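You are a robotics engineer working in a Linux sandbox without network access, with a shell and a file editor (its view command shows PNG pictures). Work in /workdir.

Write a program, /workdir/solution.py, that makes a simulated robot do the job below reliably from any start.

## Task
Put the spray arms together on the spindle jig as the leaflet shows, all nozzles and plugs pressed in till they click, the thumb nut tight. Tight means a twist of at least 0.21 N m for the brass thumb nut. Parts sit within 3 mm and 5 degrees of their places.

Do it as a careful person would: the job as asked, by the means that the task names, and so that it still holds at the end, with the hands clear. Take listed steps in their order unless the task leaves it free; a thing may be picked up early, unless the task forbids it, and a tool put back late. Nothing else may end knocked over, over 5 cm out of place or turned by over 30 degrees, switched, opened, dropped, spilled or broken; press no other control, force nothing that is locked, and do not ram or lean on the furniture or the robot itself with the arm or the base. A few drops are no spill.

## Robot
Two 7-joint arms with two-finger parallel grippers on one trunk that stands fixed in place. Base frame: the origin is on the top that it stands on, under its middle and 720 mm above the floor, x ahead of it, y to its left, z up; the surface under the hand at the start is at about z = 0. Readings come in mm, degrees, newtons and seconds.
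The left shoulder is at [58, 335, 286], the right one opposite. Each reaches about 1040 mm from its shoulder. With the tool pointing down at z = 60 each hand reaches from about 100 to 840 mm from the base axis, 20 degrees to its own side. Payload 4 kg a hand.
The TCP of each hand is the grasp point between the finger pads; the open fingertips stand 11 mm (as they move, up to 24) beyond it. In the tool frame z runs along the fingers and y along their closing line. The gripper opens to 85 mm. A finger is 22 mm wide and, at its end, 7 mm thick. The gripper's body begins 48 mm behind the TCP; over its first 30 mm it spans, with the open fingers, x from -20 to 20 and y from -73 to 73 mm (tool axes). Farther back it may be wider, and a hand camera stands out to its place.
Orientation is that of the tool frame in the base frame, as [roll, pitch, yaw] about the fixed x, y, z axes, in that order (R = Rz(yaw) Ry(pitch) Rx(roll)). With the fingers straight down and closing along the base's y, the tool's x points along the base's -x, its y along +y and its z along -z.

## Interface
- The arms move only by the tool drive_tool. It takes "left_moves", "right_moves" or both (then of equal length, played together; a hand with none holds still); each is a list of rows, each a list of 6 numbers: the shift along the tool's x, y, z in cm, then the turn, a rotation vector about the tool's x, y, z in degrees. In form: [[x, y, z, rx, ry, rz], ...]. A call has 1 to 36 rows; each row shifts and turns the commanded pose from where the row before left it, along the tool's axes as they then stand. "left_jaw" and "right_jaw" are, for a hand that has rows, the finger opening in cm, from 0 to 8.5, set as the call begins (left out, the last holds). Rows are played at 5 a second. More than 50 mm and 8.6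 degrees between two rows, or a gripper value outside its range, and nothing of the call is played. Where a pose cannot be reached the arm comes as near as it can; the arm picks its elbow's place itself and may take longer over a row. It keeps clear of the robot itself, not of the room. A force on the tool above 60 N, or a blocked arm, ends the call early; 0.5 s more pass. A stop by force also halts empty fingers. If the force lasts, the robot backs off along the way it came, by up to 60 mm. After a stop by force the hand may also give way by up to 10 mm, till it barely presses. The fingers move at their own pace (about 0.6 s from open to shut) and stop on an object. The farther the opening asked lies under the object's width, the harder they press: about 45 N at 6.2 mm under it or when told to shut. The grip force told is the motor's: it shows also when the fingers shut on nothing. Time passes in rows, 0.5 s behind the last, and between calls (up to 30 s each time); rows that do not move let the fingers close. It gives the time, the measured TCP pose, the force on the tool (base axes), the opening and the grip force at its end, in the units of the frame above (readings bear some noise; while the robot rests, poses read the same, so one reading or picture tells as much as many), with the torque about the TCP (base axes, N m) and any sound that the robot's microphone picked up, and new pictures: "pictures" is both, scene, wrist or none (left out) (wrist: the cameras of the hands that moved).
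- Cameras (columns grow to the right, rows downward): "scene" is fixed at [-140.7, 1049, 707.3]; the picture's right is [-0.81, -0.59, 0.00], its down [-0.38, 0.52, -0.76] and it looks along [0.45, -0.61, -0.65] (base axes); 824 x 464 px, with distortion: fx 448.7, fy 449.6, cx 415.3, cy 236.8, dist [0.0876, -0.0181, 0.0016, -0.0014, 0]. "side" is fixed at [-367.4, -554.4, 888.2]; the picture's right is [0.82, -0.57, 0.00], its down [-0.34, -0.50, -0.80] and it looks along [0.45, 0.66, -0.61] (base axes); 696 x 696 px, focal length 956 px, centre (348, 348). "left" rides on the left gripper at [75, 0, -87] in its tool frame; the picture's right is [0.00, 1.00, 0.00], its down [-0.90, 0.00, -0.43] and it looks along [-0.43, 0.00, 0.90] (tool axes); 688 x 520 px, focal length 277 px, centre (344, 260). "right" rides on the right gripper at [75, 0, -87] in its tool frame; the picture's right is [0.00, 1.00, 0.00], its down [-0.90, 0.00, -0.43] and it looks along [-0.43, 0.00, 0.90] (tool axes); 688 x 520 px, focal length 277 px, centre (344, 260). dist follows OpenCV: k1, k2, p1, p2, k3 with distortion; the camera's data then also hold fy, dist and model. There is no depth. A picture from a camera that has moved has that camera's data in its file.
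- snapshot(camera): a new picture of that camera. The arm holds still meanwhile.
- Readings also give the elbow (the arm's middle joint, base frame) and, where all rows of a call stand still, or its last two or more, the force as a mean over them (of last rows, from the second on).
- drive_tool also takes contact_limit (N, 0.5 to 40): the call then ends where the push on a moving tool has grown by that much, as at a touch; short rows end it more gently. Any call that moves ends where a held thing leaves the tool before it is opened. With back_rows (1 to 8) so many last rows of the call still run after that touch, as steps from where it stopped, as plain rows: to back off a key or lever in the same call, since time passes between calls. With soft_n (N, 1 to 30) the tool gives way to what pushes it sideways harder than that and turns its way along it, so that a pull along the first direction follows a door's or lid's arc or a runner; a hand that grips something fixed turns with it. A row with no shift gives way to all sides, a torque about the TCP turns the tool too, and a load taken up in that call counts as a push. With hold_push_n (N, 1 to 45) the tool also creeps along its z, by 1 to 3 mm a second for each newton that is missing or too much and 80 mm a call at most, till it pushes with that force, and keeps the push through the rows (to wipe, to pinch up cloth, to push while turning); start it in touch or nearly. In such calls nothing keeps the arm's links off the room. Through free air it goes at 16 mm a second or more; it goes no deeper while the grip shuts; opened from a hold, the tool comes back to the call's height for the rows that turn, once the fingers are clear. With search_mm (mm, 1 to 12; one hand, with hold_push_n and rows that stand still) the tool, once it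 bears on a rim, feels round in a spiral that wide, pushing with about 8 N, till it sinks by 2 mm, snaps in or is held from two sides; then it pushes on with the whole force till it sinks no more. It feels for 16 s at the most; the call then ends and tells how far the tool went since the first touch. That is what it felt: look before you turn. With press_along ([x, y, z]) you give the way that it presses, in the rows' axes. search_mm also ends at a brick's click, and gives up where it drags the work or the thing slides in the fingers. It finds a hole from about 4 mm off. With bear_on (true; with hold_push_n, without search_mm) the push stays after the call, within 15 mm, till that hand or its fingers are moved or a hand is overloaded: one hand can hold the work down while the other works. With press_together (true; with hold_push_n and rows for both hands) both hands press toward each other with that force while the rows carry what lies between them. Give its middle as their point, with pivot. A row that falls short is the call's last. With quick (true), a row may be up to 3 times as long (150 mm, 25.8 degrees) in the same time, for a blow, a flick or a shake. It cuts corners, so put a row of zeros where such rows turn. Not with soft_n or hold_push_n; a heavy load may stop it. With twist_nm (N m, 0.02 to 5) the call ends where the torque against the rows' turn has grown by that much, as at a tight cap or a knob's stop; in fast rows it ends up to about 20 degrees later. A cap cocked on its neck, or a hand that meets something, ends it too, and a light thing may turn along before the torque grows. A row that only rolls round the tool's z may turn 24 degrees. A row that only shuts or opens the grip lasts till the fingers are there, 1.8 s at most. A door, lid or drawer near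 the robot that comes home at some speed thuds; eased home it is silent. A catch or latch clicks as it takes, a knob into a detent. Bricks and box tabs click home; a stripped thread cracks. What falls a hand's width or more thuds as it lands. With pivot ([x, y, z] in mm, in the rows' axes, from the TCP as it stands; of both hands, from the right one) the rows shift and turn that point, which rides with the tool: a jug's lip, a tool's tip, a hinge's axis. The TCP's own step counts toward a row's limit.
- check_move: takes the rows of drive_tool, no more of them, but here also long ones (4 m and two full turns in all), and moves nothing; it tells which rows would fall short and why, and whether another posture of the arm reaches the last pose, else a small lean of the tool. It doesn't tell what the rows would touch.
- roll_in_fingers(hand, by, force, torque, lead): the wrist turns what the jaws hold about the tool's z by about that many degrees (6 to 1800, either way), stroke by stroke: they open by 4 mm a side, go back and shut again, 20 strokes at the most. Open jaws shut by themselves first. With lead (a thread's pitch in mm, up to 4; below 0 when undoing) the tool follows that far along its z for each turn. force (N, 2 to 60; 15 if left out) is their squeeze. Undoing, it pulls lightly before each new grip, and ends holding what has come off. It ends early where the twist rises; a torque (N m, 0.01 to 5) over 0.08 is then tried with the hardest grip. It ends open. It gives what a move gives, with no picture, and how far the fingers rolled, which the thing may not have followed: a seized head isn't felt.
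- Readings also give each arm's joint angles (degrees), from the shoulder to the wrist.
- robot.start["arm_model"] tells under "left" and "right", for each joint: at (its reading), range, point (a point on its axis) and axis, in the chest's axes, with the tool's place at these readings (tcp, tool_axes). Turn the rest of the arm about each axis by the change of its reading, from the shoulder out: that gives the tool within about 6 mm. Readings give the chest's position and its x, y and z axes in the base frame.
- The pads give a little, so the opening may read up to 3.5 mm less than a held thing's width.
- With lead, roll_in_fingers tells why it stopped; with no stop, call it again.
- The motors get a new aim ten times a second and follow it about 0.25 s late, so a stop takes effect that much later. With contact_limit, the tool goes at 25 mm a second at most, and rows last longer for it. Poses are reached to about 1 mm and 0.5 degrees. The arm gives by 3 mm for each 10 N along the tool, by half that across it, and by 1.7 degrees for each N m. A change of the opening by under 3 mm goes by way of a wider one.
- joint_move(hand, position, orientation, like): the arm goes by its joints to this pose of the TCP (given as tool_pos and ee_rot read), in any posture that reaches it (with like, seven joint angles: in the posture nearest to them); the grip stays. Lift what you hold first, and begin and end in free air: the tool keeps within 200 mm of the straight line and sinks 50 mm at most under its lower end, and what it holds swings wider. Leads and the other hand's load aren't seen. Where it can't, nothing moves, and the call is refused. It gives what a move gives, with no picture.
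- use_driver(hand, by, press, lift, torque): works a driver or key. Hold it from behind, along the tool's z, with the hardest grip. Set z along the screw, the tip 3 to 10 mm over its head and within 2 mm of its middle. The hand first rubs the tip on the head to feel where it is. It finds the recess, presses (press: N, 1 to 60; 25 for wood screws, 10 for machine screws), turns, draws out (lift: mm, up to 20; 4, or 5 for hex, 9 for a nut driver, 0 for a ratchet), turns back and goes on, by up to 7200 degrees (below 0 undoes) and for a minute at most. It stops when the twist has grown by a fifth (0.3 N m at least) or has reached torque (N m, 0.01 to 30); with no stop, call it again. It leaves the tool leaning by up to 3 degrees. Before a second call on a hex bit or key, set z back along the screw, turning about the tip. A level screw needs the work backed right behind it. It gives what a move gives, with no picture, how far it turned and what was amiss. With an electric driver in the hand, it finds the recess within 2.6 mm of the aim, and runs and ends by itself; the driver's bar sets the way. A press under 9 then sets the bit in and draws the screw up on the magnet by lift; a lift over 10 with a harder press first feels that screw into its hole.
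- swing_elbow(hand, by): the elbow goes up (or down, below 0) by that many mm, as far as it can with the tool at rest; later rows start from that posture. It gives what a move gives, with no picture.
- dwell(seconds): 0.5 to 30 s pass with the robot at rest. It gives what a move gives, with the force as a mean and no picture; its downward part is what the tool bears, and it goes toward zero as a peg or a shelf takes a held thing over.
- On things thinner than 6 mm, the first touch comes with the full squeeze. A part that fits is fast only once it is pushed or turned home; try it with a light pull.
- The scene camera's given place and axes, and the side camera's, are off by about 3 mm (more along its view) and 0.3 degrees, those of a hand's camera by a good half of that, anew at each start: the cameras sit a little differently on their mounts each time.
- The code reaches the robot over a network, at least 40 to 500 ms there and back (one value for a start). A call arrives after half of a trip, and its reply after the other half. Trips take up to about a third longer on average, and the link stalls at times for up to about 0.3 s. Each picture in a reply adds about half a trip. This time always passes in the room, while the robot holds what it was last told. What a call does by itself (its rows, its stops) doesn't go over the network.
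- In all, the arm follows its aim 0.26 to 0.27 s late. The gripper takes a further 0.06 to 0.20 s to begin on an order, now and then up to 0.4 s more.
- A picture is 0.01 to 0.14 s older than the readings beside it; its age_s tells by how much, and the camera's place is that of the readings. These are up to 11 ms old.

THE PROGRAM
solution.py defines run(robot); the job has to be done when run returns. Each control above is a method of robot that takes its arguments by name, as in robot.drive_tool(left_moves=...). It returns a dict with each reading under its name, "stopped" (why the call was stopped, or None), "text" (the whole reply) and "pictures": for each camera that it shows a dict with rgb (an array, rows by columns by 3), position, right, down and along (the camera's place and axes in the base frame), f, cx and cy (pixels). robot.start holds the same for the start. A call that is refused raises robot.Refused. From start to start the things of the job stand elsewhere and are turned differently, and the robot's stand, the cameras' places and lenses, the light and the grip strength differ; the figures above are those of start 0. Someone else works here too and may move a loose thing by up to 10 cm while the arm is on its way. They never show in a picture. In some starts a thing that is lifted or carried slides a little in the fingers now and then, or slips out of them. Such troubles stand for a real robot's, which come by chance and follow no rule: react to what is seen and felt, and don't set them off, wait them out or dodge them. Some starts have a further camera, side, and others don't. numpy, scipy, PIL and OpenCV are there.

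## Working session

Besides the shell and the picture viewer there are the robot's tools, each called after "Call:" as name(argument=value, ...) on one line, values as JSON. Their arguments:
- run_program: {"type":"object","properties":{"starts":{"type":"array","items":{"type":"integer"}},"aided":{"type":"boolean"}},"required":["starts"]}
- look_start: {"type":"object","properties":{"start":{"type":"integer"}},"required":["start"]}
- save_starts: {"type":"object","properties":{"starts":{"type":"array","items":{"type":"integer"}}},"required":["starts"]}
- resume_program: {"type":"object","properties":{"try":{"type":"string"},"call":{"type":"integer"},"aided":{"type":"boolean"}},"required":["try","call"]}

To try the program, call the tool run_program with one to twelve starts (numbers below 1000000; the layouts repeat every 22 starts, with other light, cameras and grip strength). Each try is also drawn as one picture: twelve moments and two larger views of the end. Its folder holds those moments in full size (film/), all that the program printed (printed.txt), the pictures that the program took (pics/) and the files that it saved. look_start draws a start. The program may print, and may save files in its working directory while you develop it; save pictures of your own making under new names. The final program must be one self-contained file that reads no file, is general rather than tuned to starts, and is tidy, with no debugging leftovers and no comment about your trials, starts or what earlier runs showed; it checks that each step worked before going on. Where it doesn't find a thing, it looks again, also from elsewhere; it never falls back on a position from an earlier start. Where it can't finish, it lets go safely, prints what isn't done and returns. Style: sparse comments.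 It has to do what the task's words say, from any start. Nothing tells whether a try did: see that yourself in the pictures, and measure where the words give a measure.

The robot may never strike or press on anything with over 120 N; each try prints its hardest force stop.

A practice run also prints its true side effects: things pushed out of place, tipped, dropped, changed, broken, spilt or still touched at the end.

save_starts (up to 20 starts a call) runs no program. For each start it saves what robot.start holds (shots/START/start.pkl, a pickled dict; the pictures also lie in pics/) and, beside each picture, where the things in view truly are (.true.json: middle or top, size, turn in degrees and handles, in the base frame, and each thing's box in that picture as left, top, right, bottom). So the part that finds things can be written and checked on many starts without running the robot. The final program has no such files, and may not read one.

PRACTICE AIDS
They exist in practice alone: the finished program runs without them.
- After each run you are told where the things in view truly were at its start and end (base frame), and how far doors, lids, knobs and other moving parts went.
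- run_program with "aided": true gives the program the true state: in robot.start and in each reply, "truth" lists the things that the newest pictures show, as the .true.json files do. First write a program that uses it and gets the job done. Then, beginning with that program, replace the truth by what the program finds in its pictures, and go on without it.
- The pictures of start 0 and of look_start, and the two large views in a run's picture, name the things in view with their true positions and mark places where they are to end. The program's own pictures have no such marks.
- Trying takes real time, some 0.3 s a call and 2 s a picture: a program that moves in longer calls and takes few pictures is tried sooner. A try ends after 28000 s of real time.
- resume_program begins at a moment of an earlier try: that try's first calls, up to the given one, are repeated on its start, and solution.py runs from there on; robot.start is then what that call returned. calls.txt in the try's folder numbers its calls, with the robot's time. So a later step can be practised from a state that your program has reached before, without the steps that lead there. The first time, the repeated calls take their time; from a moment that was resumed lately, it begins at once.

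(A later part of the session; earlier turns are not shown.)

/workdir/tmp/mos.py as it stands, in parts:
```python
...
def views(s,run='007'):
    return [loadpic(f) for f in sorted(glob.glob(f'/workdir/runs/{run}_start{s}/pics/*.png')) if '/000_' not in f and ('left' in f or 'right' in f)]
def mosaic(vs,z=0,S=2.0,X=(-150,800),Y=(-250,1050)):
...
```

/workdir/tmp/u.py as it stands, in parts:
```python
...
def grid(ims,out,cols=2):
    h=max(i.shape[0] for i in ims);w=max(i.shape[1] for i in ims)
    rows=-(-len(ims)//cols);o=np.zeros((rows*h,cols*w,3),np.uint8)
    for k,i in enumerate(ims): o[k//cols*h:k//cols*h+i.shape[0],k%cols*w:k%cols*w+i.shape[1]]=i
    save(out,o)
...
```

```bash
cd /workdir && cat src/a_base.py src/b_parts.py src/c_vision.py
```

```text
"""Assemble the spray arm set on its spindle jig, in the leaflet's order (mm, degrees, N)."""
import itertools
from dataclasses import dataclass

import cv2
import numpy as np
from scipy import ndimage
from scipy.spatial.transform import Rotation

EX, EY, UP = np.eye(3)


def turn(vector):
    return Rotation.from_rotvec(vector, degrees=True).as_matrix()


def turn_of(matrix):
    return Rotation.from_matrix(matrix).as_rotvec(degrees=True)


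def about_z(angle):
    c, s = np.cos(np.radians(angle)), np.sin(np.radians(angle))
    return np.array([[c, -s, 0], [s, c, 0], [0, 0, 1]])


def about_y(angle):
    c, s = np.cos(np.radians(angle)), np.sin(np.radians(angle))
    return np.array([[c, 0, s], [0, 1, 0], [-s, 0, c]])


def tool_axes(yaw, tilt=0.0):
    """Fingers down; the camera looks toward yaw, and a tilt above 0 leans the fingers that way."""
    return about_z(yaw) @ about_y(-tilt) @ np.diag([-1.0, 1.0, -1.0])


def heading(vector):
    return np.degrees(np.arctan2(vector[1], vector[0]))


def wrap(angle, period=360):
    return (angle + period / 2) % period - period / 2


def norm(vector):
    return np.linalg.norm(vector, axis=-1)


def at_height(point, z):
    return np.array([point[0], point[1], z], float)


def circle(radius, z, centre=(0, 0), count=32):
    a = np.arange(count) * 2 * np.pi / count
    return np.c_[centre[0] + radius * np.cos(a), centre[1] + radius * np.sin(a), np.full(count, z)]


def box(xs, ys, zs):
    return np.array(list(itertools.product(xs, ys, zs)), float)


def frame(point, axes=np.eye(3)):
    return np.block([[axes, np.reshape(point, (3, 1))], [np.zeros(3), 1]])


def placed(where, points):
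    return points @ where[:3, :3].T + where[:3, 3]


# ---------------------------------------------------------------- the things on the table

@dataclass(eq=False)
class Kind:
    """A shape on its base: convex solids, each hiding those before it, and closed lines that lie flat."""
    name: str
    colour: str
    width: float
    height: float
    solids: list
    lines: list
    stem: float = 0
    length: float = 0
    spans: tuple = ()


@dataclass(eq=False)
class Thing:
    kind: Kind
    where: np.ndarray

    @property
    def middle(self):
        return placed(self.where, UP * self.kind.height / 2)


def peg(name, colour, stem_width, stem, width, height, nozzle):
    r, s = width / 2, stem_width / 2
    shank = np.r_[circle(s - 0.7, 0), circle(s, 0.7), circle(s, stem)]
    if nozzle:
        head = np.r_[circle(r, stem), circle(r, height - 4), circle(r - 2.7, height)]
        lines = [circle(0.28 * r, height)]
    else:
        head = np.r_[circle(r, stem), circle(r, height - 0.8), circle(r - 0.7, height)]
        lines = []
    return Kind(name, colour, width, height, [shank, head], lines, stem)


def ring(name, colour, width, height, bore, waist=0):
    body = np.r_[circle(width / 2, waist), circle(width / 2, height)]
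    return Kind(name, colour, width, height, [body], [circle(bore / 2, height)])


def slab(name, colour, edge, height, holes):
    """A flat thing, mirrored about both axes; edge gives the corners of one quarter."""
    half = np.r_[np.array(edge) * [-1, 1], edge[::-1]]
    outline = np.c_[np.r_[half, -half], np.full(2 * len(half), height)]
    lines = [outline] + [circle(bore / 2, height, (x, y)) for x, y, bore in holes]
    spans = [(a[0], b[1]) for a, b in zip(edge, edge[1:] or edge)]
    return Kind(name, colour, 2 * edge[-1][1], height, [], lines, length=2 * edge[0][0], spans=spans)


def both_ways(spans):
    return [sign * span for span in spans for sign in (-1, 1)]


def jig_solids():
    solids = [circle(1, PLATE_TOP, count=96) * [135.1, 157.5, 1], circle(16.5, COLLAR_TOP),
              np.r_[circle(6, COLLAR_TOP), circle(6, 96)]]
    for angle, (span, half, top) in CRADLES.items():
        sides = (span - 6, span + 6)
        pieces = [box(sides, (-half, half), (PLATE_TOP, top - 9))]
        pieces += [np.r_[box(sides, (s * half, s * (half - 5)), (top - 9, top - 6)),
                         box(sides, (s * half, s * (half - 1.5)), (top,))] for s in (-1, 1)]
        solids += [piece @ about_z(angle).T for piece in pieces]
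    return solids


PLATE_TOP, COLLAR_TOP, SPINDLE_TOP, THREAD_PITCH, TRAY_TOP = 10, 20, 120, 1.5, 13
CRADLES = {90: (124, 20.4, 41), 270: (124, 20.4, 41), 0: (103, 16.7, 87), 180: (103, 16.7, 87)}
WASH_JETS, WASH_ENDS = both_ways((50, 79, 108)), both_ways((140,))
RINSE_JETS, RINSE_ENDS = both_ways((52, 85)), both_ways((120,))

JIG = Kind("spindle jig", "any", 315, PLATE_TOP, jig_solids(), [], length=270)
BUSH = ring("bearing bush", "white", 32, 12, 13)
SLEEVE = ring("spacer sleeve", "black", 24, 28, 13)
THRUST_RING = ring("thrust ring", "orange", 28, 9, 13)
NUT = ring("thumb nut", "brass", 32, 16, 10.5, waist=3)
WASH_NOZZLE = peg("wash nozzle", "blue", 9, 9, 16, 24, True)
LARGE_PLUG = peg("large end plug", "black", 12, 9, 21, 24, False)
RINSE_NOZZLE = peg("rinse nozzle", "yellow", 7, 8, 14, 23, True)
SMALL_PLUG = peg("small end plug", "red", 10, 8, 18, 23, False)
WASH_ARM = slab("wash arm", "any", [(156, 11.5), (154, 13.5), (40, 17), (20, 22)], 18,
                [(0, 0, 12.8)] + [(x, 0, 9.4) for x in WASH_JETS] + [(x, 0, 12.4) for x in WASH_ENDS])
RINSE_ARM = slab("rinse arm", "green", [(134, 9), (132, 11), (32, 11), (16, 18)], 15,
                 [(0, 0, 12.8)] + [(x, 0, 7.4) for x in RINSE_JETS] + [(x, 0, 10.4) for x in RINSE_ENDS])
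TRAYS = [slab("tray", "any", [(xs[-1] + 23, 48)], TRAY_TOP, [(x, y, 10) for x in xs for y in (-26, 26)])
         for xs in ((-69, -23, 23, 69), (-46, 0, 46))]
SET = {WASH_ARM: 1, RINSE_ARM: 1, BUSH: 1, SLEEVE: 1, THRUST_RING: 1, NUT: 1,
       WASH_NOZZLE: 6, LARGE_PLUG: 2, RINSE_NOZZLE: 4, SMALL_PLUG: 2}


# ---------------------------------------------------------------- seeing

ON_TABLE = np.array([6, 6, 1e-3, 1e-3, 1e-3, 6])
MOUNT_PLAY = np.array([2, 2, 2, 0.3, 0.3, 0.3])
GRID = 1.5


def sample(image, uv, method=cv2.INTER_LINEAR):
    uv = uv.astype(np.float32)
    return cv2.remap(image, uv[..., 0], uv[..., 1], method, borderMode=cv2.BORDER_REPLICATE)


class View:
    """A picture of the hand's camera; mount is the shared correction of that camera's place."""

    def __init__(self, picture, gap, mount):
        self.image = cv2.GaussianBlur(np.sqrt(255 * np.float32(picture["rgb"])), (0, 0), 0.6)
        axes = Rotation.from_matrix(np.array([picture[key] for key in ("right", "down", "along")]).T).as_matrix()
        self.given, self.mount = frame(picture["position"], axes), mount
        self.focal, self.centre = picture["f"], np.array([picture["cx"], picture["cy"]]) - 0.5
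        rows, columns = np.indices(self.image.shape[:2])
        aside, tips = np.abs(columns - self.centre[0]), 279 + 15 * (gap / 85) ** 3
        self.free = np.uint8((rows < tips + np.maximum(aside - 2.3 * gap / 2 - 70, 0) * 0.25)
                             | ((aside < 2.2 * gap / 2) & (rows < 428)))
        self.free[:3], self.free[:, :3], self.free[:, -3:] = 0, 0, 0

    @property
    def camera(self):
        return self.given @ frame(self.mount[:3], turn(self.mount[3:]))

    def local(self, points):
        camera = self.camera
        return (points - camera[:3, 3]) @ camera[:3, :3]

    def pixels(self, points):
        local = self.local(points)
        return local[..., :2] / np.maximum(local[..., 2:], 1) * self.focal + self.centre

    def shows(self, uv):
        whole = np.clip(np.rint(uv), 0, np.array(self.free.shape[::-1]) - 1).astype(int)
        return self.free[whole[..., 1], whole[..., 0]] > 0

    def hide(self, points):
        """Leave out what lies behind the convex body round these points."""
        ahead = points[self.local(points)[:, 2] > 15]
        if len(ahead) > 2:
            cv2.fillConvexPoly(self.free, cv2.convexHull(np.int32(self.pixels(ahead))), 0)


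def contours(view, kind, where, spacing=2.5):
    """Visible points of the kind's edges, with their normals in the picture."""
    points, normals = np.zeros((0, 3)), np.zeros((0, 2))
    for number, corners in enumerate(kind.solids + kind.lines):
        corners = placed(where, corners)
        uv = view.pixels(corners)
        solid = number < len(kind.solids)
        if solid:
            order = cv2.convexHull(np.float32(uv), returnPoints=False).ravel()
            corners, uv = corners[order], uv[order]
        sides = np.roll(uv, -1, 0) - uv
        lengths = np.maximum(norm(sides), 1e-6)
        outward = sides[:, ::-1] * [1, -1] / lengths[:, None]
        if solid:
            seen = ((view.pixels(points)[:, None] - uv) * outward).sum(2).max(1) > 0.7
            points, normals = points[seen], normals[seen]
        ends = np.cumsum(lengths)
        count = int(np.clip(ends[-1] / spacing, 8, 250))
        marks = (np.arange(count) + 0.5) * ends[-1] / count
        k = np.searchsorted(ends, marks)
        share = (1 - (ends[k] - marks) / lengths[k])[:, None]
        points = np.r_[points, corners[k] * (1 - share) + np.roll(corners, -1, 0)[k] * share]
        normals = np.r_[normals, outward[k]]
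    seen = view.shows(view.pixels(points)) & (view.local(points)[:, 2] > 20)
    return points[seen], normals[seen]


def nearest_edges(view, points, normals, reach):
    """Offset (pixels, along the normal) and strength of the picture's edge near each point."""
    steps = np.arange(-reach - 1, reach + 1.01, 0.25)
    profile = sample(view.image, view.pixels(points)[:, None] + steps[:, None] * normals[:, None], cv2.INTER_CUBIC)
    slope, steps = norm(profile[:, 4:] - profile[:, :-4]) / 1.73, steps[2:-2]
    peak = (slope[:, 1:-1] >= slope[:, 2:]) & (slope[:, 1:-1] > slope[:, :-2])
    rating = peak * np.sqrt(slope[:, 1:-1]) * np.exp(-0.5 * (steps[1:-1] / reach) ** 2)
    rows, k = np.arange(len(points)), rating.argmax(1) + 1
    before, top, after = slope[rows, k - 1], slope[rows, k], slope[rows, k + 1]
    offset = steps[k] + 0.125 * np.clip((before - after) / np.minimum(before - 2 * top + after, -1e-3), -1, 1)
    return offset, top * peak[rows, k - 1]


def fit(views, kind, where, play=ON_TABLE, axes=np.eye(3), reaches=(4, 3, 2, 1.5), calibrate=False):
    """Lay the kind's edges on those of the pictures. It may shift and turn by about play, in these axes."""
    prior = 1 / np.r_[play, MOUNT_PLAY if calibrate else np.full(6, 1e-4)] ** 2
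    total = np.zeros(12)
    for reach in reaches:
        middle = placed(where, UP * kind.height / 2)
        slopes, offsets, weights = [np.zeros((0, 12))], [[]], [[]]
        for view in views:
            points, normals = contours(view, kind, where)
            if len(points):
                offset, strength = nearest_edges(view, points, normals, reach)
                local = view.local(points)
                pull = np.c_[normals, -(normals * local[:, :2]).sum(1) / local[:, 2]] * view.focal / local[:, 2:]
                world = pull @ view.camera[:3, :3].T
                slopes.append(np.c_[world @ axes, np.radians(np.cross(points - middle, world)) @ axes,
                                    -pull, -np.radians(np.cross(local, pull))])
                offsets.append(offset)
                weights.append(np.clip(strength / 4 - 0.5, 0, 1))
        slopes, offsets, weights = (np.concatenate(column) for column in (slopes, offsets, weights))
        step = np.zeros(12)
        for scale in reach * np.array([1, 0.6, 0.4, 0.3, 0.25]):
            weighted = slopes.T * weights / (1 + ((offsets - slopes @ step) / scale) ** 2)
            step = np.linalg.solve(weighted @ slopes + np.diag(prior), weighted @ offsets - prior * total)
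        total += step
        where = frame(middle + axes @ step[:3], turn(axes @ step[3:6])) @ frame(-middle) @ where
        if calibrate:
            views[0].mount += step[6:]
    return where


def agreement(view, kind, where):
    """The share of the kind's edges that the picture bears out, and how many points that rests on."""
    points, normals = contours(view, kind, where)
    if not len(points):
        return 0, 0
    offset, strength = nearest_edges(view, points, normals, 1.5)
    return np.mean(np.clip(strength / 4 - 0.5, 0, 1) * np.exp(-0.5 * (offset / 0.8) ** 2)), len(points)


def colours(view, kind, where):
    """Median colour on the thing and just beside it, or None where it is out of sight."""
    body = placed(where, kind.solids[-1] if kind.solids else kind.lines[0])
    uv = view.pixels(body)
    if view.shows(uv).mean() < 0.6:
        return None
    middle = uv.mean(0)
    shares = ((0.55, 0.7, 0.85), (1.3, 1.5))
    spots = [np.concatenate([middle + share * (uv - middle) for share in group]) for group in shares]
    return [np.median(sample(view.image, spot[None])[0], 0) ** 2 / 255 for spot in spots]


def edge_field(views, z, xs, ys):
    """Seen from above at height z: the edges' directions (doubled, as a complex number), averaged over the views."""
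    points = np.stack(np.meshgrid(xs, ys, [z], indexing="ij"), -1)[:, :, 0]
    field, weights = 0j, 1e-9
    for view in views:
        uv = view.pixels(points)
        flat = sample(view.image, uv)
        slope = (cv2.Sobel(flat, cv2.CV_32F, 0, 1) + 1j * cv2.Sobel(flat, cv2.CV_32F, 1, 0)) / 8
        weight = view.shows(uv) * (300 / norm(points - view.camera[:3, 3])) ** 3
        field = field + weight * (slope ** 2).sum(2) / ((np.abs(slope) ** 2).sum(2) + 3 * 3 ** 2)
        weights = weights + weight
    return field / (weights + 0.05)


def top_lines(kind):
    if kind.length:
        return kind.lines or kind.solids[:1]
    return [circle(kind.width / 2, kind.height - (4 if kind.stem and kind.lines else 0))] + (kind.lines if not kind.stem else [])


def proposals(views, kind, low, high, count, yaws=(0,)):
    """The places between the corners low and high where the kind's top face shows best."""
    lines = top_lines(kind)
    radius = int(norm(lines[0][:, :2]).max() / GRID) + 2
    xs, ys = (np.arange(a - radius * GRID, b + radius * GRID, GRID) for a, b in zip(low, high))
    field = edge_field(views, lines[0][0, 2], xs, ys)
    field = np.float32(np.dstack([field.real, field.imag]))
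    points, sides = [], []
    for line in lines:
        for a, b in zip(line, np.roll(line, -1, 0)):
            pieces = int(norm(b - a) / GRID) + 1
            points += list(a + (np.arange(pieces)[:, None] + 0.5) / pieces * (b - a))
            sides += [(b - a) / pieces] * pieces
    scores = []
    for yaw in yaws:
        along = (np.array(sides) @ about_z(yaw).T) @ [1, 1j, 0]
        cells = np.rint(np.array(points) @ about_z(yaw).T / GRID)[:, :2].astype(int) + radius
        stamp = np.zeros((2 * radius + 1,) * 2, complex)
        np.add.at(stamp, tuple(cells.T), -along ** 2 / np.abs(along) / np.abs(along).sum())
        scores.append(cv2.matchTemplate(field, np.float32(np.dstack([stamp.real, stamp.imag])), cv2.TM_CCORR))
    best, which = np.max(scores, 0), np.argmax(scores, 0)
    peaks = np.argwhere((best == ndimage.maximum_filter(best, 9)) & (best > 0.15))
    peaks = peaks[np.argsort(-best[tuple(peaks.T)])[:count]]
    return [(best[i, j], frame((xs[i + radius], ys[j + radius], 0), about_z(yaws[which[i, j]]))) for i, j in peaks]
```

```bash
cd /workdir && cat src/d_plan.py src/e_hand.py src/f_bench.py src/z_debug.py exp8.py tmp/vt.py
```

```text
# ---------------------------------------------------------------- reach and clearance

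UPPER_ARM, FOREARM, HAND_LENGTH = 420.8, 314.3, 309.5
SHOULDER = {"left": np.array([60.0, 330.0, 286.0]), "right": np.array([60.0, -330.0, 286.0])}
JOINT_LOW = np.array([-165, -2, -1, 16, -150, 12, -155])
JOINT_HIGH = np.array([165, 110, 1, 142, 150, 112, 155])


def raised(poses, height):
    return poses + [0, 0, height, 0, 0]


def all_tool_axes(poses):
    """Tool axes for poses given as rows of x, y, z, yaw, tilt."""
    angles = np.c_[poses[:, 3], -poses[:, 4]]
    return Rotation.from_euler("ZY", angles, degrees=True).as_matrix() * [-1, 1, -1]


def postures(side, poses):
    """Elbow-up joint angles (signs of the left arm), elbows and wrists."""
    axes = all_tool_axes(poses)
    wrist = poses[:, :3] - HAND_LENGTH * axes[:, :, 2]
    w = wrist - SHOULDER[side]
    cosine = (norm(w) ** 2 - UPPER_ARM ** 2 - FOREARM ** 2) / (2 * UPPER_ARM * FOREARM)
    bend = np.arccos(np.clip(cosine, -1, 1))
    swing = np.arctan2(w[:, 1], w[:, 0])
    lean = np.arctan2(norm(w[:, :2]), w[:, 2]) - np.arctan2(FOREARM * np.sin(bend), UPPER_ARM + FOREARM * np.cos(bend))
    forearm = Rotation.from_euler("ZY", np.c_[swing, lean + bend]).as_matrix()
    m = forearm.transpose(0, 2, 1) @ axes * [-1, -1, 1]
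    joints = np.degrees(np.c_[-swing, lean, 0 * lean, bend, np.arctan2(m[:, 1, 2], m[:, 0, 2]),
                              np.arccos(np.clip(m[:, 2, 2], -1, 1)), np.arctan2(m[:, 2, 1], -m[:, 2, 0])])
    upper = np.c_[np.sin(lean) * np.cos(swing), np.sin(lean) * np.sin(swing), np.cos(lean)]
    return joints, SHOULDER[side] + UPPER_ARM * upper, wrist


def joint_room(joints):
    return np.minimum(joints - JOINT_LOW, JOINT_HIGH - joints)[:, [0, 1, 3, 4, 5, 6]].min(1)


def finger_reach(gap):
    """How far the fingertips stand beyond the TCP."""
    return np.sqrt(57.1 ** 2 - (gap / 2 - 4.9) ** 2) - 32.8


def hand_balls(gap):
    """Balls (x, y, z, radius) that cover the hand, in the tool frame."""
    g, tip = gap / 2, finger_reach(gap)
    balls = [(0, 0, z, r) for z, r in ((-125, 50), (-165, 48), (-210, 50), (-260, 54))]
    balls += [(82, 0, -97, 27), (55, 0, -112, 17), (-44, 0, -92, 24), (-44, 0, -110, 24)]
    balls += [(58, y, -151, 32) for y in (-28, 0, 28)]
    balls += [(x, y, z, 12) for x in (-8, 8) for y in (-12, 0, 12) for z in (-60, -76, -92)]
    balls += [(x, 0, -50, 2) for x in (-17, 17)]
    for s in (-1, 1):
        balls += [(x, s * y, tip - z, 0) for x in (-11, 0, 11) for y in (g, g + 8.5) for z in (0, 8, 17, 27)]
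        knuckle, elbow = np.array([g + 13, tip - 42]), np.array([52 + 0.25 * g, -66 - 0.4 * g])
        for t, x in itertools.product((0, 0.3, 0.65, 1), (-7, 7)):
            y, z = knuckle + t * (elbow - knuckle)
            balls.append((x, s * y, z, 11 + 3 * t))
        balls += [(0, s * 35, -85, 22), (0, s * (g + 24), tip - 50, 12)]
    return np.array(balls, float)


def block(centre, half, axes=np.eye(3), rounding=0.0):
    return np.r_[centre, half, axes.ravel(), rounding]


def post(place, radius, low, high):
    return block(at_height(place, (low + high) / 2), (radius, radius, (high - low) / 2), rounding=radius)


def rod(a, b, radius):
    along = (b - a) / norm(b - a)
    axes = Rotation.align_vectors([along], [UP])[0].as_matrix()
    return block((a + b) / 2, (radius, radius, norm(b - a) / 2 + 0.6 * radius), axes, radius)


def distances(points, blocks):
    """Signed distance from each point to the nearest of the blocks."""
    nearest = np.full(points.shape[:-1], 500.0)
    low, high = points.reshape(-1, 3).min(0), points.reshape(-1, 3).max(0)
    for b in blocks:
        if norm(b[:3] - np.clip(b[:3], low, high)) - norm(b[3:6]) > 100:
            continue
        q = np.abs((points - b[:3]) @ b[6:15].reshape(3, 3)) - b[3:6]
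        qx, qy, qz = q[..., 0] + b[15], q[..., 1] + b[15], q[..., 2]
        flat = np.hypot(np.maximum(qx, 0), np.maximum(qy, 0)) + np.minimum(np.maximum(qx, qy), 0) - b[15]
        d = np.hypot(np.maximum(flat, 0), np.maximum(qz, 0)) + np.minimum(np.maximum(flat, qz), 0)
        nearest = np.minimum(nearest, d)
    return nearest


ROBOT_FIXTURES = [
    post(SHOULDER["left"], 52, 0, 340), post(SHOULDER["right"], 52, 0, 340), post((0, 0), 54, 0, 60),
    block((-15, 0, 90), (95, 38, 34), rounding=20),
    rod(np.array([-5.0, 0, 120]), np.array([-260.0, 0, 800]), 28),
]


def clearance(side, poses, balls, blocks):
    """Least distance of the hand, its load and the arm from the blocks, for each pose."""
    points = poses[:, None, :3] + balls[:, :3] @ all_tool_axes(poses).transpose(0, 2, 1)
    hand = (distances(points, blocks) - balls[:, 3]).min(1)
    _, elbow, wrist = postures(side, poses)
    links = np.stack([wrist + t * (elbow - wrist) for t in (0, 0.25, 0.5, 0.75, 1)]
                     + [(2 * elbow + SHOULDER[side]) / 3], 1)
    tall = [b for b in blocks if b[2] + b[3:6].max() > 150]
    return np.minimum(hand, distances(links, tall).min(1) - 65)


def to_polar(side, pose):
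    """Bearing and radius about the shoulder, height, yaw clear of the last joint's stop, tilt."""
    offset = pose[:3] - SHOULDER[side]
    bearing = heading(offset)
    twist = postures(side, pose[None])[0][0, 6]
    return np.array([bearing, norm(offset[:2]), pose[2], wrap(pose[3] - bearing + 180 + twist) - twist, pose[4]])


def from_polar(side, rows):
    bearing = np.radians(rows[:, 0])
    x, y = SHOULDER[side][:2, None] + rows[:, 1] * [np.cos(bearing), np.sin(bearing)]
    return np.c_[x, y, rows[:, 2], rows[:, 0] + rows[:, 3] + 180, rows[:, 4]]


def polar_path(side, corners):
    """Poses along the corners, spaced to fit the rows of one drive."""
    legs = [np.linspace(a, b, 25)[1:] for a, b in zip(corners, corners[1:])]
    fine = from_polar(side, np.vstack([corners[0]] + legs))
    steps = np.diff(fine, axis=0)
    run = np.r_[0, np.cumsum(np.maximum(norm(steps[:, :3]) / 44, norm(steps[:, 3:]) / 7.8) + 1e-9)]
    marks = np.linspace(0, run[-1], max(2, int(np.ceil(run[-1])) + 1))
    return np.array([np.interp(marks, run, column) for column in fine.T]).T


def find_path(side, start, goal, balls, blocks):
    """A clear way between two poses, or None."""
    a, b = to_polar(side, start), to_polar(side, goal)
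    ends = np.array([start, goal])
    end_clear = clearance(side, ends, balls, blocks) - 1
    end_room = np.minimum(joint_room(postures(side, ends)[0]) - 1.5, 0)

    def is_clear(path):
        fine = np.vstack([path, (path[1:] + path[:-1]) / 2])
        joints = postures(side, path)[0]
        if joint_room(joints).min() < end_room.min() or np.abs(np.diff(joints, axis=0)).max() > 40:
            return False
        wanted = np.minimum(14, (end_clear + 0.15 * norm(fine[:, None, :3] - ends[:, :3])).min(1))
        return (clearance(side, fine, balls, blocks) >= wanted).all()

    def via_near(row, height, radius, share, other):
        via = row.copy()
        via[2] = max(row[2], height)
        via[1] = row[1] if radius is None else radius
        via[[0, 3, 4]] += share * (other - row)[[0, 3, 4]]
        return via

    options = [[a, b]]
    for height, radius, share in itertools.product((110, 150, 190, 240, 320), (None, 420, 320), (0, 0.2)):
        options.append([a, via_near(a, height, radius, share, b), via_near(b, height, radius, share, a), b])
        options.append([a, via_near(a, height, radius, share, b), b])
        options.append([a, via_near(b, height, radius, share, a), b])
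    for path in sorted((polar_path(side, corners) for corners in options), key=len):
        if is_clear(path):
            return path
    chance = np.random.default_rng(0)
    for _ in range(400):
        vias = [a + t * (b - a) + chance.normal(size=5) * [15, 0, 0, 35, 12] for t in (0.1, 0.9)]
        for via in vias:
            via[1:3] = chance.uniform((220, 120), (600, 360))
        path = polar_path(side, [a, a + [0, 0, chance.uniform(0, 90), 0, 0], *vias, b + [0, 0, chance.uniform(0, 90), 0, 0], b])
        if is_clear(path):
            return path
    return None


def thing_blocks(thing):
    kind, axes = thing.kind, thing.where[:3, :3]
    if kind.spans:
        return [block(thing.middle, (x, y, kind.height / 2), axes) for x, y in kind.spans]
    return [block(thing.middle, (kind.width / 2, kind.width / 2, kind.height / 2), axes, kind.width / 2)]


def thing_balls(thing):
    kind = thing.kind
    xs = np.linspace(-1, 1, 21) * (kind.length / 2 - 10) if kind.length else [0]
    zs = (kind.height / 2,) if kind.width > kind.height else (kind.width / 2, kind.height - kind.width / 2)
    centres = placed(thing.where, box(xs, (0,), zs))
    return np.c_[centres, np.full(len(centres), 16 if kind.length else kind.width / 2)]


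def bench_blocks(jig):
    """The jig and what is built round it: table, leaflet stand, wall, rack and utensil board."""
    def fixed(xs, ys, zs, rounding=0.0):
        low, high = np.array([xs, ys, zs], float).T
        return block(placed(jig, (low + high) / 2), (high - low) / 2, jig[:3, :3], rounding)

    blocks = [fixed((-2000, 2000), (-2000, 2000), (-200, 0)), fixed((-135, 135), (-157, 157), (0, PLATE_TOP), 125),
              fixed((-6, 6), (-6, 6), (0, SPINDLE_TOP), 6), fixed((-17, 17), (-17, 17), (0, COLLAR_TOP), 17),
              fixed((360, 500), (-2000, 2000), (0, 50)), fixed((378, 900), (-2000, 2000), (0, 2000)),
              fixed((-160, 500), (570, 1200), (0, 2000)), fixed((-158, 192), (-900, -422), (0, 22)),
              fixed((-140, 175), (-900, -450), (0, 60)), fixed((250, 360), (-212, 212), (0, 150)),
              block(placed(jig, np.array([272.0, 0, 112])), (40, 213, 157), jig[:3, :3] @ about_y(29.4))]
    for angle, (span, half, top) in CRADLES.items():
        axes = jig[:3, :3] @ about_z(angle)
        blocks.append(block(jig[:3, 3] + axes @ [span, 0, (top + 1) / 2], (6, half, (top + 1) / 2), axes))
    return blocks


def screens(jig):
    """Point clouds of the tall bodies that hide parts of the table."""
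    heights = np.linspace(0, 1, 30)
    leaflet = placed(jig, np.concatenate([box((160 + 150 * t, 358), np.linspace(-213, 213, 15), (268 * t,)) for t in heights]))
    column = np.concatenate([circle(48, 345 * t, SHOULDER["left"]) for t in heights])
    pole = np.concatenate([circle(24, 100 + 500 * t, (-190 * t, 0)) for t in heights])
    return [leaflet, column, pole, np.r_[circle(52, 0), circle(52, 55)], box((-110, 76), (-31, 31), (90, 122))]


# ---------------------------------------------------------------- moving a hand

STILL = [0.0] * 6


class Trouble(Exception):
    """A step did not work out."""


class Dropped(Trouble):
    """The part has left the fingers."""


class Hand:
    def __init__(self, robot, side):
        self.robot, self.side = robot, side
        self.mount, self.sounds, self.load = np.zeros(6), "", None
        self.read(robot.start)

    def read(self, reply):
        self.point = np.array(reply[f"{self.side}_tool_pos"], float)
        self.axes = Rotation.from_euler("xyz", reply[f"{self.side}_ee_rot"], degrees=True).as_matrix()
        self.force = np.array(reply[f"{self.side}_ft_force"], float)
        self.elbow = np.array(reply[f"{self.side}_elbow"], float)
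        self.gap, self.stopped = reply[f"{self.side}_finger_gap"], reply.get("stopped")
        self.sounds += str(reply.get("heard", ""))
        yaw = heading(self.axes[:, 1]) - 90
        fingers = about_z(-yaw) @ self.axes[:, 2]
        self.pose = np.r_[self.point, yaw, np.degrees(np.arctan2(fingers[0], -fingers[2]))]

    @property
    def where(self):
        return frame(self.point, self.axes)

    def call(self, control, **options):
        reply = getattr(self.robot, control)(**options)
        self.read(reply)
        log_reply(self, control, options, reply)  #DBG
        if self.load and self.gap < self.load.kind.width - 4:
            raise Dropped(f"the {self.load.kind.name} slipped out of the fingers")
        return reply

    def drive(self, rows, gap=None, **options):
        if gap is not None:
            options[f"{self.side}_jaw"] = float(gap) / 10
        return self.call("drive_tool", **{f"{self.side}_moves": rows}, **options)

    def follow(self, poses, **options):
        points, axes = np.r_[[self.point], poses[:, :3]], np.r_[[self.axes], all_tool_axes(poses)]
        rows = [np.r_[axes[k].T @ (points[k + 1] - points[k]) / 10, turn_of(axes[k].T @ axes[k + 1])].tolist()
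                for k in range(len(poses))]
        for first in range(0, len(rows), 36):
            self.drive(rows[first:first + 36], **options)
            if self.stopped:
                break

    def move(self, pose, step=25, **options):
        """Straight to the pose, in rows of step mm."""
        change = pose - self.pose
        change[3] = wrap(change[3])
        count = int(max(norm(change[:3]) / step, norm(change[3:]) / 7)) + 1
        self.follow(self.pose + np.outer(np.arange(1, count + 1) / count, change), **options)

    def close_in(self, pose, tolerance=1.0, **options):
        for _ in range(3):
            self.move(pose, **options)
            if self.stopped or np.abs(pose[:3] - self.point).max() < tolerance:
                break

    def set_gap(self, gap):
        self.drive([STILL] * 2, gap)

    def balls(self, gap=None):
        """The hand and what it holds."""
        balls = hand_balls(max(self.gap, gap or 0))
        return np.r_[balls, thing_balls(self.load)] if self.load else balls

    def blocks(self):
        wrist = self.point - HAND_LENGTH * self.axes[:, 2]
        return [rod(SHOULDER[self.side], self.elbow, 55), rod(self.elbow, wrist, 55),
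                rod(wrist, self.point - 40 * self.axes[:, 2], 95)]

    def travel(self, goal, blocks, gap=None):
        for _ in range(4):
            path = find_path(self.side, self.pose, goal, self.balls(gap), blocks)
            if path is None:
                raise Trouble("there is no clear way for the hand")
            self.follow(path[1:], gap=gap)
            there = norm(goal[:3] - self.point) < 10 and norm(turn_of(tool_axes(*goal[3:]).T @ self.axes)) < 3
            upright = postures(self.side, self.pose[None])[1][0]
            if norm(upright - self.elbow) > (90 if there else 30):
                self.call("swing_elbow", hand=self.side, by=float(max(upright[2] - self.elbow[2], 0) + 20))
                log('   elbow off', (self.elbow - upright).round())  #DBG
            if there:
                return
        raise Trouble("the hand does not get to its place")

    def look(self):
        log('  look')  #DBG
        return View(self.robot.snapshot(camera=self.side)["pictures"][self.side], self.gap, self.mount)


# ---------------------------------------------------------------- keeping track of the table

CAMERA = np.array([75.0, 0, -87])
TABLE_CORNERS = np.array([(-410, -520, 0), (355, 495, 0)], float)
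SURVEY_SPOTS = [(250, 330), (110, 400), (-90, 390), (-270, 360), (-260, 150), (-250, -140), (-190, -340), (40, -320),
                (230, -320)]


class Bench:
    """What is known of the table, and the looking that keeps it so."""

    def __init__(self, hand):
        self.hand, self.jig, self.views = hand, None, []
        self.loose, self.mounted, self.parked = [], [], []
        self.chance = np.random.default_rng(0)

    def blocks(self, without=None):
        if self.jig is None:
            fixed = [block((0, 0, 0), (2000, 2000, 200)), block((1100, 0, 0), (500, 2000, 2000)),
                     block((0, 1320, 0), (2000, 500, 2000))]
        else:
            fixed = bench_blocks(self.jig)
        things = [b for thing in self.loose + self.mounted if thing is not without for b in thing_blocks(thing)]
        return ROBOT_FIXTURES + self.parked + fixed + things

    def look(self):
        view = self.hand.look()
        for screen in [] if self.jig is None else screens(self.jig):
            view.hide(screen)
        return view

    def look_at(self, spot, distance, radius=130):
        """A picture of the spot's surroundings, from the side where least is in the way."""
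        hand, blocks = self.hand, self.blocks()
        poses = box((0,), np.arange(-180, 180, 15), (-25, -12, 0, 12, 25, 37))[:, [0, 0, 0, 1, 2]]
        axes = all_tool_axes(poses)
        cameras = spot - distance * axes @ [-0.1, 0, 1]
        poses[:, :3] = cameras - axes @ CAMERA
        area = np.r_[[spot], circle(radius / 2, 0, spot, 6), circle(radius, 0, spot, 10)] + 15 * UP
        sights = area[:, None] + np.linspace(0.03, 0.8, 12)[:, None] * (cameras[:, None, None] - area[:, None])
        seen = (distances(sights, blocks).min(2) > 0).mean(1)
        joints = postures(hand.side, poses)[0]
        room = np.minimum(joint_room(joints), clearance(hand.side, poses, hand.balls(), blocks) - 20)
        effort = np.abs(joints - postures(hand.side, hand.pose[None])[0]).max(1)
        rating = 100 * seen + np.minimum(room, 8) - 0.1 * effort - 0.2 * np.abs(poses[:, 4] + 5)
        rating += self.chance.uniform(0, 4, len(poses))
        if room.max() < 0:
            raise Trouble("the hand cannot look there")
        hand.travel(poses[np.where(room < 0, -np.inf, rating).argmax()], blocks, gap=None if hand.load else 85)
        return self.look()

    def find_jig(self):
        """Find the jig, then measure it and the camera's mount from several sides."""
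        views = []
        for x, y in ((420, 290), (420, 480), (420, 100), (250, 650)):
            self.hand.travel(np.array([x, y, 300, -90, -10.0]), self.blocks(), gap=85)
            views.append(self.look())
            found = proposals(views, JIG, (100, -100), (550, 700), 1, range(-90, 90, 6))
            if found and found[0][0] > 0.42:
                break
        else:
            raise Trouble("the jig was not found")
        self.jig = fit(views, JIG, found[0][1], reaches=(6, 4, 3, 2))
        bearing = heading(self.jig[:3, 3] - SHOULDER["left"])
        for twist, tilt in ((-95, 0), (180, 25), (95, 0)):
            above = self.jig[:3, 3] + about_z(bearing) @ [20, 0, 175]
            self.hand.travel(np.r_[above, bearing + twist, tilt], self.blocks())
            views.append(self.look())
        self.jig = fit(views, JIG, self.jig, reaches=(4, 3, 2, 2, 1.5, 1.5), calibrate=True)
        log('jig', self.jig[:2, 3], heading(self.jig[:, 0]), self.hand.mount, np.array([agreement(v, JIG, self.jig)[0] for v in views]))  #DBG
        if np.mean([agreement(view, JIG, self.jig)[0] for view in views]) < 0.5:
            raise Trouble("the jig could not be measured")
        self.views = views[-3:]


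import os, pickle, time
np.set_printoptions(precision=2, suppress=True, linewidth=250)
LOGF = open('log.txt', 'w') if __name__ != 'offline' else None
def log(*a):
    print(*a, file=LOGF, flush=True)
def log_reply(hand, name, options, reply):
    extra = {k: v for k, v in reply.items() if not k.startswith(('left', 'right', 'chest')) and k not in ('t', 'text', 'stopped', 'pictures', 'truth', 'stops so far', 'arm_model') and not k.startswith('stopped in')}
    opts = {k: (len(v) if k.endswith('moves') else v) for k, v in options.items() if k not in ('hand', 'press_along')}
    hand.count = getattr(hand, 'count', 0) + 1
    log(f"  {reply['t']:.1f} {name[:5]}", ' '.join(f'{k[-5:]}={v}' for k, v in opts.items()), '->', hand.pose.round(1), 'F', hand.force, 'gap', hand.gap, 'J3', round(reply[hand.side + '_joint angles'][2]), (reply['stopped'] or '').replace('the force on the tool changed by as much as was asked', 'touch').split('; the commanded')[0], extra or '')
def run(robot):
    hand, other = Hand(robot, 'left'), Hand(robot, 'right')
    bench = Bench(hand)
    other.travel(np.array([390, -520, 330, -150, 0.]), bench.blocks() + hand.blocks())
    bench.parked = other.blocks()
    bench.find_jig()
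    for x, y in SURVEY_SPOTS:
        bench.views.append(bench.look_at(placed(bench.jig, np.array([x, y, 0.])), 370))
    pickle.dump((bench.jig, hand.mount), open('jig.pkl', 'wb'))
import sys,glob,json,time,pickle
exec(''.join(open(f'/workdir/src/{n}.py').read() for n in ('a_base','b_parts','c_vision','d_plan')))
from u import loadpic,grid,save,zoom
np.set_printoptions(precision=2,suppress=True,linewidth=200)
def truth(s):
    T={}
    for f in glob.glob(f'/workdir/shots/{s%22}/pics/*.true.json'):
        for t in json.load(open(f))['things']: T[(t['name'],)+tuple(t['centre'])]=t
    return list(T.values())
def draw(view,items,S=1):
    im=np.ascontiguousarray(cv2.resize(np.uint8(np.clip(view.image,0,255)),None,fx=S,fy=S,interpolation=cv2.INTER_CUBIC))
    for kind,where in items:
        p,_=contours(view,kind,where)
        for x,y in (view.pixels(p)+.5)*S-.5: cv2.circle(im,(int(x*16),int(y*16)),8,(255,0,255),-1,cv2.LINE_AA,4)
    return im
```

```bash
cd /workdir && cat tmp/u.py tmp/mos.py; ls runs/017_start30 runs/017_start30/pics; for s in 30 32 34 35 36 37 38 39 40 41 42 43; do grep -h '^jig' runs/017_start$s/log.txt; tail -2 runs/017_start$s/log.txt | head -1; done; cat runs/017_start30/log.txt
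```

```text
import pickle,cv2,numpy as np,sys,json
def load(i): return pickle.load(open(f'/workdir/shots/{i}/start.pkl','rb'))
def loadpic(path):
    c=json.load(open(path.replace('.png','.json')))
    c={k:(np.array(v) if isinstance(v,list) else v) for k,v in c.items()}
    c['rgb']=cv2.imread(path)[:,:,::-1].copy()
    return c
def ray(c,u,v):
    if 'dist' in c:
        K=np.array([[c['f'],0,c['cx']],[0,c['fy'],c['cy']],[0,0,1]])
        x,y=cv2.undistortPoints(np.array([[[u,v]]],float),K,np.array(c['dist'])).ravel()
    else: x,y=(u-c['cx'])/c['f'],(v-c['cy'])/c['f']
    d=x*c['right']+y*c['down']+c['along']
    return c['position'],d/np.linalg.norm(d)
def onz(c,u,v,z):
    p,d=ray(c,u,v); return p+d*(z-p[2])/d[2]
def tri(obs):
    A=np.zeros((3,3));b=np.zeros(3)
    for c,u,v in obs:
        p,d=ray(c,u,v);M=np.eye(3)-np.outer(d,d);A+=M;b+=M@p
    return np.linalg.solve(A,b)
def proj(c,P):
    P=np.asarray(P,float)-c['position']
    x,y,z=P@c['right'],P@c['down'],P@c['along']
    x=x/z;y=y/z
    if 'dist' in c:
        k1,k2,p1,p2,k3=c['dist'];r=x*x+y*y;s=1+k1*r+k2*r*r+k3*r**3
        x,y=x*s+2*p1*x*y+p2*(r+2*x*x),y*s+p1*(r+2*y*y)+2*p2*x*y
    return np.stack([c['cx']+c['f']*x,c['cy']+c.get('fy',c['f'])*y],-1)
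def save(p,rgb,s=1):
    if s!=1: rgb=cv2.resize(rgb,None,fx=s,fy=s,interpolation=cv2.INTER_CUBIC)
    cv2.imwrite(p,np.ascontiguousarray(rgb[:,:,::-1]))
def sheet(run,names,out,cols=2,s=1,crop=None):
    ims=[]
    for n in names:
        im=loadpic(f'/workdir/runs/{run}/pics/{n}.png')['rgb']
        if crop: im=im[crop[1]:crop[3],crop[0]:crop[2]]
        im=cv2.resize(im,None,fx=s,fy=s,interpolation=cv2.INTER_CUBIC if s>1 else cv2.INTER_AREA)
        im=np.ascontiguousarray(im);cv2.putText(im,n,(3,14),0,0.5,(255,0,255),1);ims.append(im)
    grid(ims,out,cols)
def grid(ims,out,cols=2):
    h=max(i.shape[0] for i in ims);w=max(i.shape[1] for i in ims)
    rows=-(-len(ims)//cols);o=np.zeros((rows*h,cols*w,3),np.uint8)
    for k,i in enumerate(ims): o[k//cols*h:k//cols*h+i.shape[0],k%cols*w:k%cols*w+i.shape[1]]=i
    save(out,o)
def zoom(c,P,half=40,s=6,gamma=0.6,draw=None):
    u,v=np.round(proj(c,P)).astype(int) if len(P)==3 else P
    M=np.array([[s,0,-(u-half)*s+(s-1)/2],[0,s,-(v-half)*s+(s-1)/2]],float)
    im=cv2.warpAffine(c['rgb'],M,(2*half*s,2*half*s),flags=cv2.INTER_CUBIC)
    im=(255*(im/255.)**gamma).astype(np.uint8)
    if draw is not None:
        for x,y in draw: cv2.circle(im,(int(round((x*s+M[0,2])*16)),int(round((y*s+M[1,2])*16))),12,(255,0,0),-1,cv2.LINE_AA,4)
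    else:
        for k in range(-(-(u-half)//10)*10,u+half,10):
            x=int(k*s+M[0,2]);cv2.line(im,(x,0),(x,6),(255,0,255));cv2.putText(im,str(k),(x-12,17),0,0.35,(255,0,255))
        for k in range(-(-(v-half)//10)*10,v+half,10):
            y=int(k*s+M[1,2]);cv2.line(im,(0,y),(6,y),(255,0,255));cv2.putText(im,str(k),(8,y+4),0,0.35,(255,0,255))
    return im
def pic(run,n):
    import glob
    return loadpic(glob.glob(f'/workdir/runs/{run:03d}_*/pics/{n:03d}_[lr]*.png')[0])
from u import *
import glob
def views(s,run='007'):
    return [loadpic(f) for f in sorted(glob.glob(f'/workdir/runs/{run}_start{s}/pics/*.png')) if '/000_' not in f and ('left' in f or 'right' in f)]
def mosaic(vs,z=0,S=2.0,X=(-150,800),Y=(-250,1050)):
    y,x=np.meshgrid(np.arange(Y[1],Y[0],-S),np.arange(X[1],X[0],-S))
    P=np.stack([x,y,0*x+z],-1);best=np.zeros(x.shape);out=np.zeros(x.shape+(3,),np.uint8)
    for c in vs:
        uv=proj(c,P).astype(np.float32);u,v=uv[...,0],uv[...,1]
        ok=(u>4)&(u<683)&(v>4)&((v<288)|((v<425)&(abs(u-344)<85)))&((P-c['position'])@c['along']>0)
        w=ok/np.linalg.norm(P-c['position'],axis=-1)
        im=cv2.remap(c['rgb'],u,v,cv2.INTER_LINEAR);m=w>best;out[m]=im[m];best[m]=w[m]
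    for k in range(-200,1100,100):
        cv2.putText(out,str(k),(int((Y[1]-k)/S)-10,10),0,0.35,(255,0,255));cv2.line(out,(int((Y[1]-k)/S),10),(int((Y[1]-k)/S),18),(255,0,255))
        cv2.putText(out,str(k),(8,int((X[1]-k)/S)+4),0,0.35,(255,0,255));cv2.line(out,(0,int((X[1]-k)/S)),(8,int((X[1]-k)/S)),(255,0,255))
    return out
if __name__=='__main__':
    ims=[]
    for s in (0,1,2,3,4,5,6,7,9,11,12,21):
        m=mosaic(views(s));cv2.putText(m,str(s),(30,40),0,1,(0,255,255),2);ims.append(m)
    grid(ims,'a.png',3)
runs/017_start30:
calls.txt
film
film.png
jig.pkl
log.txt
pics
printed.txt
solution.py

runs/017_start30/pics:
000_left.json
000_left.png
000_right.json
000_right.png
000_scene.json
000_scene.png
000_side.json
000_side.png
004_left.json
004_left.png
006_left.json
006_left.png
009_left.json
009_left.png
011_left.json
011_left.png
014_left.json
014_left.png
017_left.json
017_left.png
020_left.json
020_left.png
022_left.json
022_left.png
024_left.json
024_left.png
027_left.json
027_left.png
029_left.json
029_left.png
031_left.json
031_left.png
034_left.json
034_left.png
jig [294.85 319.85] 0.08534675735529058 [ 1.29  0.23 -0.81  0.05  0.01  0.13] [0.79 0.76 0.73 0.76]
  46.7 drive moves=4 t_jaw=8.5 -> [ 441.8   47.8  268.4 -210.   -12. ] F [ 0.8 -0.3 -0.7] gap 85.0 J3 -21  
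jig [345.47 370.29] -0.002669773949684136 [-1.04 -0.67 -0.64 -0.06  0.04 -0.12] [0.89 0.87 0.82 0.87]
  47.6 drive moves=4 t_jaw=8.5 -> [ 493.1   98.2  268.5 -209.8  -11.7] F [-0.1 -0.2 -0.1] gap 85.2 J3 -8  
jig [345.42 370.16] -0.014773322316883022 [ 0.66 -0.63 -2.71 -0.09  0.16 -0.12] [0.86 0.82 0.75 0.83]
  39.1 drive moves=4 t_jaw=8.5 -> [ 493.1   98.   267.9 -210.1  -11.6] F [-0.3 -0.2 -1.3] gap 85.1 J3 -5  
jig [345.49 270.  ] 0.030161433661577194 [-0.32 -0.05 -0.25 -0.17 -0.12  0.07] [0.84 0.79 0.76 0.82]
  47.6 drive moves=4 t_jaw=8.5 -> [ 491.9   -2.3  268.2 -209.8  -11.9] F [ 0.1  0.4 -0.8] gap 84.9 J3 -5  
jig [344.94 370.03] 0.05000641516907279 [ 1.65  1.04  0.28 -0.11 -0.05 -0.18] [0.79 0.76 0.72 0.78]
  39.9 drive moves=4 t_jaw=8.5 -> [ 493.6  103.4  267.5 -209.7  -11.9] F [1.1 0.4 0.4] gap 85.3 J3 -24  
jig [345.08 270.15] 0.15161146232981054 [-0.14 -1.9  -0.57 -0.16  0.19 -0.14] [0.84 0.8  0.75 0.81]
  46.1 drive moves=4 t_jaw=8.5 -> [ 490.2   -3.9  268.1 -210.1  -11.5] F [-0.5 -0.1  0.4] gap 85.5 J3 -13  
jig [344.9  370.27] 0.13630753715175617 [-0.6   1.72  1.35  0.17  0.03 -0.12] [0.79 0.73 0.67 0.78]
  36.7 drive moves=4 t_jaw=8.5 -> [ 492.7  100.2  268.3 -209.9  -12. ] F [-0.9  0.4  0.6] gap 85.2 J3 8  
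jig [344.98 369.86] 0.05770286399288069 [ 0.37 -1.21  1.67 -0.24  0.07  0.09] [0.79 0.72 0.69 0.77]
  40.5 drive moves=4 t_jaw=8.5 -> [ 494.1   97.6  267.4 -209.7  -11.8] F [-0.3 -0.3 -0.3] gap 85.1 J3 -13  
jig [294.61 319.37] 0.03508532812723756 [-1.06  0.01  6.42 -0.07  0.16  0.11] [0.85 0.82 0.79 0.8 ]
  45.6 drive moves=4 t_jaw=8.5 -> [ 441.3   47.3  269.3 -209.8  -11.9] F [0.8 0.2 0.3] gap 85.0 J3 -34  
jig [344.89 319.89] -0.03922534525989628 [ 0.59  1.65 -2.29 -0.01  0.    0.11] [0.83 0.78 0.76 0.78]
  48.3 drive moves=4 t_jaw=8.5 -> [ 491.9   47.   269.3 -210.   -11.9] F [-0.2  1.2 -0.6] gap 85.2 J3 -26  
jig [295.52 419.93] 0.11441024900269697 [ 0.07  0.26  4.75  0.05  0.13 -0.17] [0.88 0.82 0.79 0.83]
  50.0 drive moves=4 t_jaw=8.5 -> [ 442.3  148.8  268.2 -209.9  -11.8] F [-0.3  0.1 -0.2] gap 85.6 J3 -24  
jig [295.52 319.62] 0.023922481922501806 [-1.83 -1.71  0.94  0.13  0.1  -0.12] [0.89 0.87 0.85 0.86]
  43.2 drive moves=4 t_jaw=8.5 -> [ 440.2   46.8  271.4 -209.9  -11.9] F [ 0.1  0.  -0.3] gap 85.4 J3 -35  
  4.9 drive moves=20 -> [ 390.6 -520.1  330.1 -149.8   -0.2] F [ 0.6 -0.7  0.4] gap 85.2 J3 44  
  8.0 drive moves=12 t_jaw=8.5 -> [419.9 289.1 299.5 -90.2 -10.1] F [ 0.2  0.  -0.5] gap 85.0 J3 51  
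  look
  10.6 drive moves=4 -> [312.7 317.8 174.6 -97.5   0.1] F [-0.8 -0.1  0.2] gap 85.0 J3 51  
  look
  14.1 drive moves=12 -> [ 316.1  319.1  176.2 -182.5   25.2] F [-0.2 -0.3 -0.1] gap 85.0 J3 27  
  look
  17.6 drive moves=12 -> [ 313.2  318.7  174.6 -268.     0.2] F [ 0.9  0.1 -0.5] gap 85.0 J3 15  
  look
jig [294.85 319.85] 0.08534675735529058 [ 1.29  0.23 -0.81  0.05  0.01  0.13] [0.79 0.76 0.73 0.76]
  23.9 drive moves=25 t_jaw=8.5 -> [536.7 672.7 283.3 -74.4  12.1] F [-1.5  0.3  0.8] gap 85.0 J3 49  
  look
  25.6 drive moves=3 t_jaw=8.5 -> [423.4 686.5 282.3 -60.2   0.2] F [ 1.  -0.3 -0.3] gap 85.0 J3 62  
  27.7 swing by=57.99432423983501 -> [423.4 686.9 282.7 -60.2   0. ] F [-1.  -0.1 -0.2] gap 85.0 J3 29  
   elbow off [ 40. -36.  -5.]
  look
  29.8 drive moves=5 t_jaw=8.5 -> [237.2 691.2 281.3 -30.    0. ] F [-0.8 -0.2 -0.1] gap 85.0 J3 40  
  look
  31.5 drive moves=3 t_jaw=8.5 -> [117.9 655.8 270.8 -14.8 -11.7] F [0.  0.4 0.2] gap 85.0 J3 47  
  look
  34.5 drive moves=8 t_jaw=8.5 -> [ -9.  542.9 274.1 -59.9  24.9] F [-0.2  0.3 -0.5] gap 85.0 J3 50  
  look
  39.8 drive moves=20 t_jaw=8.5 -> [ 116.   136.5  271.5 -210.4   25.2] F [0.1 0.  0. ] gap 85.0 J3 -29  
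  look
  42.1 drive moves=6 t_jaw=8.5 -> [ 187.9    1.1  272.6 -164.9   25. ] F [0. 0. 1.] gap 85.0 J3 -22  
  look
  44.6 drive moves=7 t_jaw=8.5 -> [ 302.6   20.3  283.5 -210.2   -0.1] F [-1.1 -0.2  0. ] gap 85.0 J3 -26  
  look
  46.7 drive moves=4 t_jaw=8.5 -> [ 441.8   47.8  268.4 -210.   -12. ] F [ 0.8 -0.3 -0.7] gap 85.0 J3 -21  
  look
```

View /workdir/start0/pics/000_scene.png

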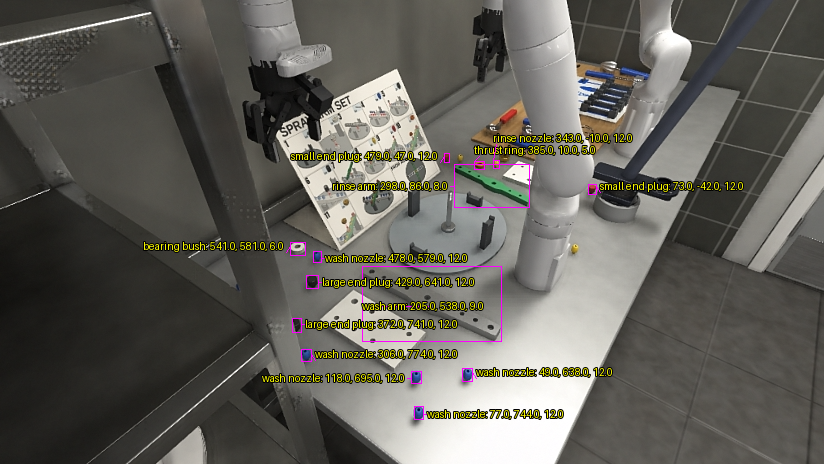

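```bash
cd /workdir/tmp && cat > m17.py <<'E'
from mos import *
ims=[]
for s in (30,32,34,35,36,37):
    m=mosaic(views(s,'017')[1:],z=10,S=1.7,X=(-130,750),Y=(-250,950));cv2.putText(m,str(s),(30,40),0,1,(0,255,255),2);ims.append(m)
grid(ims,'a.png',2)
E
python m17.py
```

```text
(no output)
```

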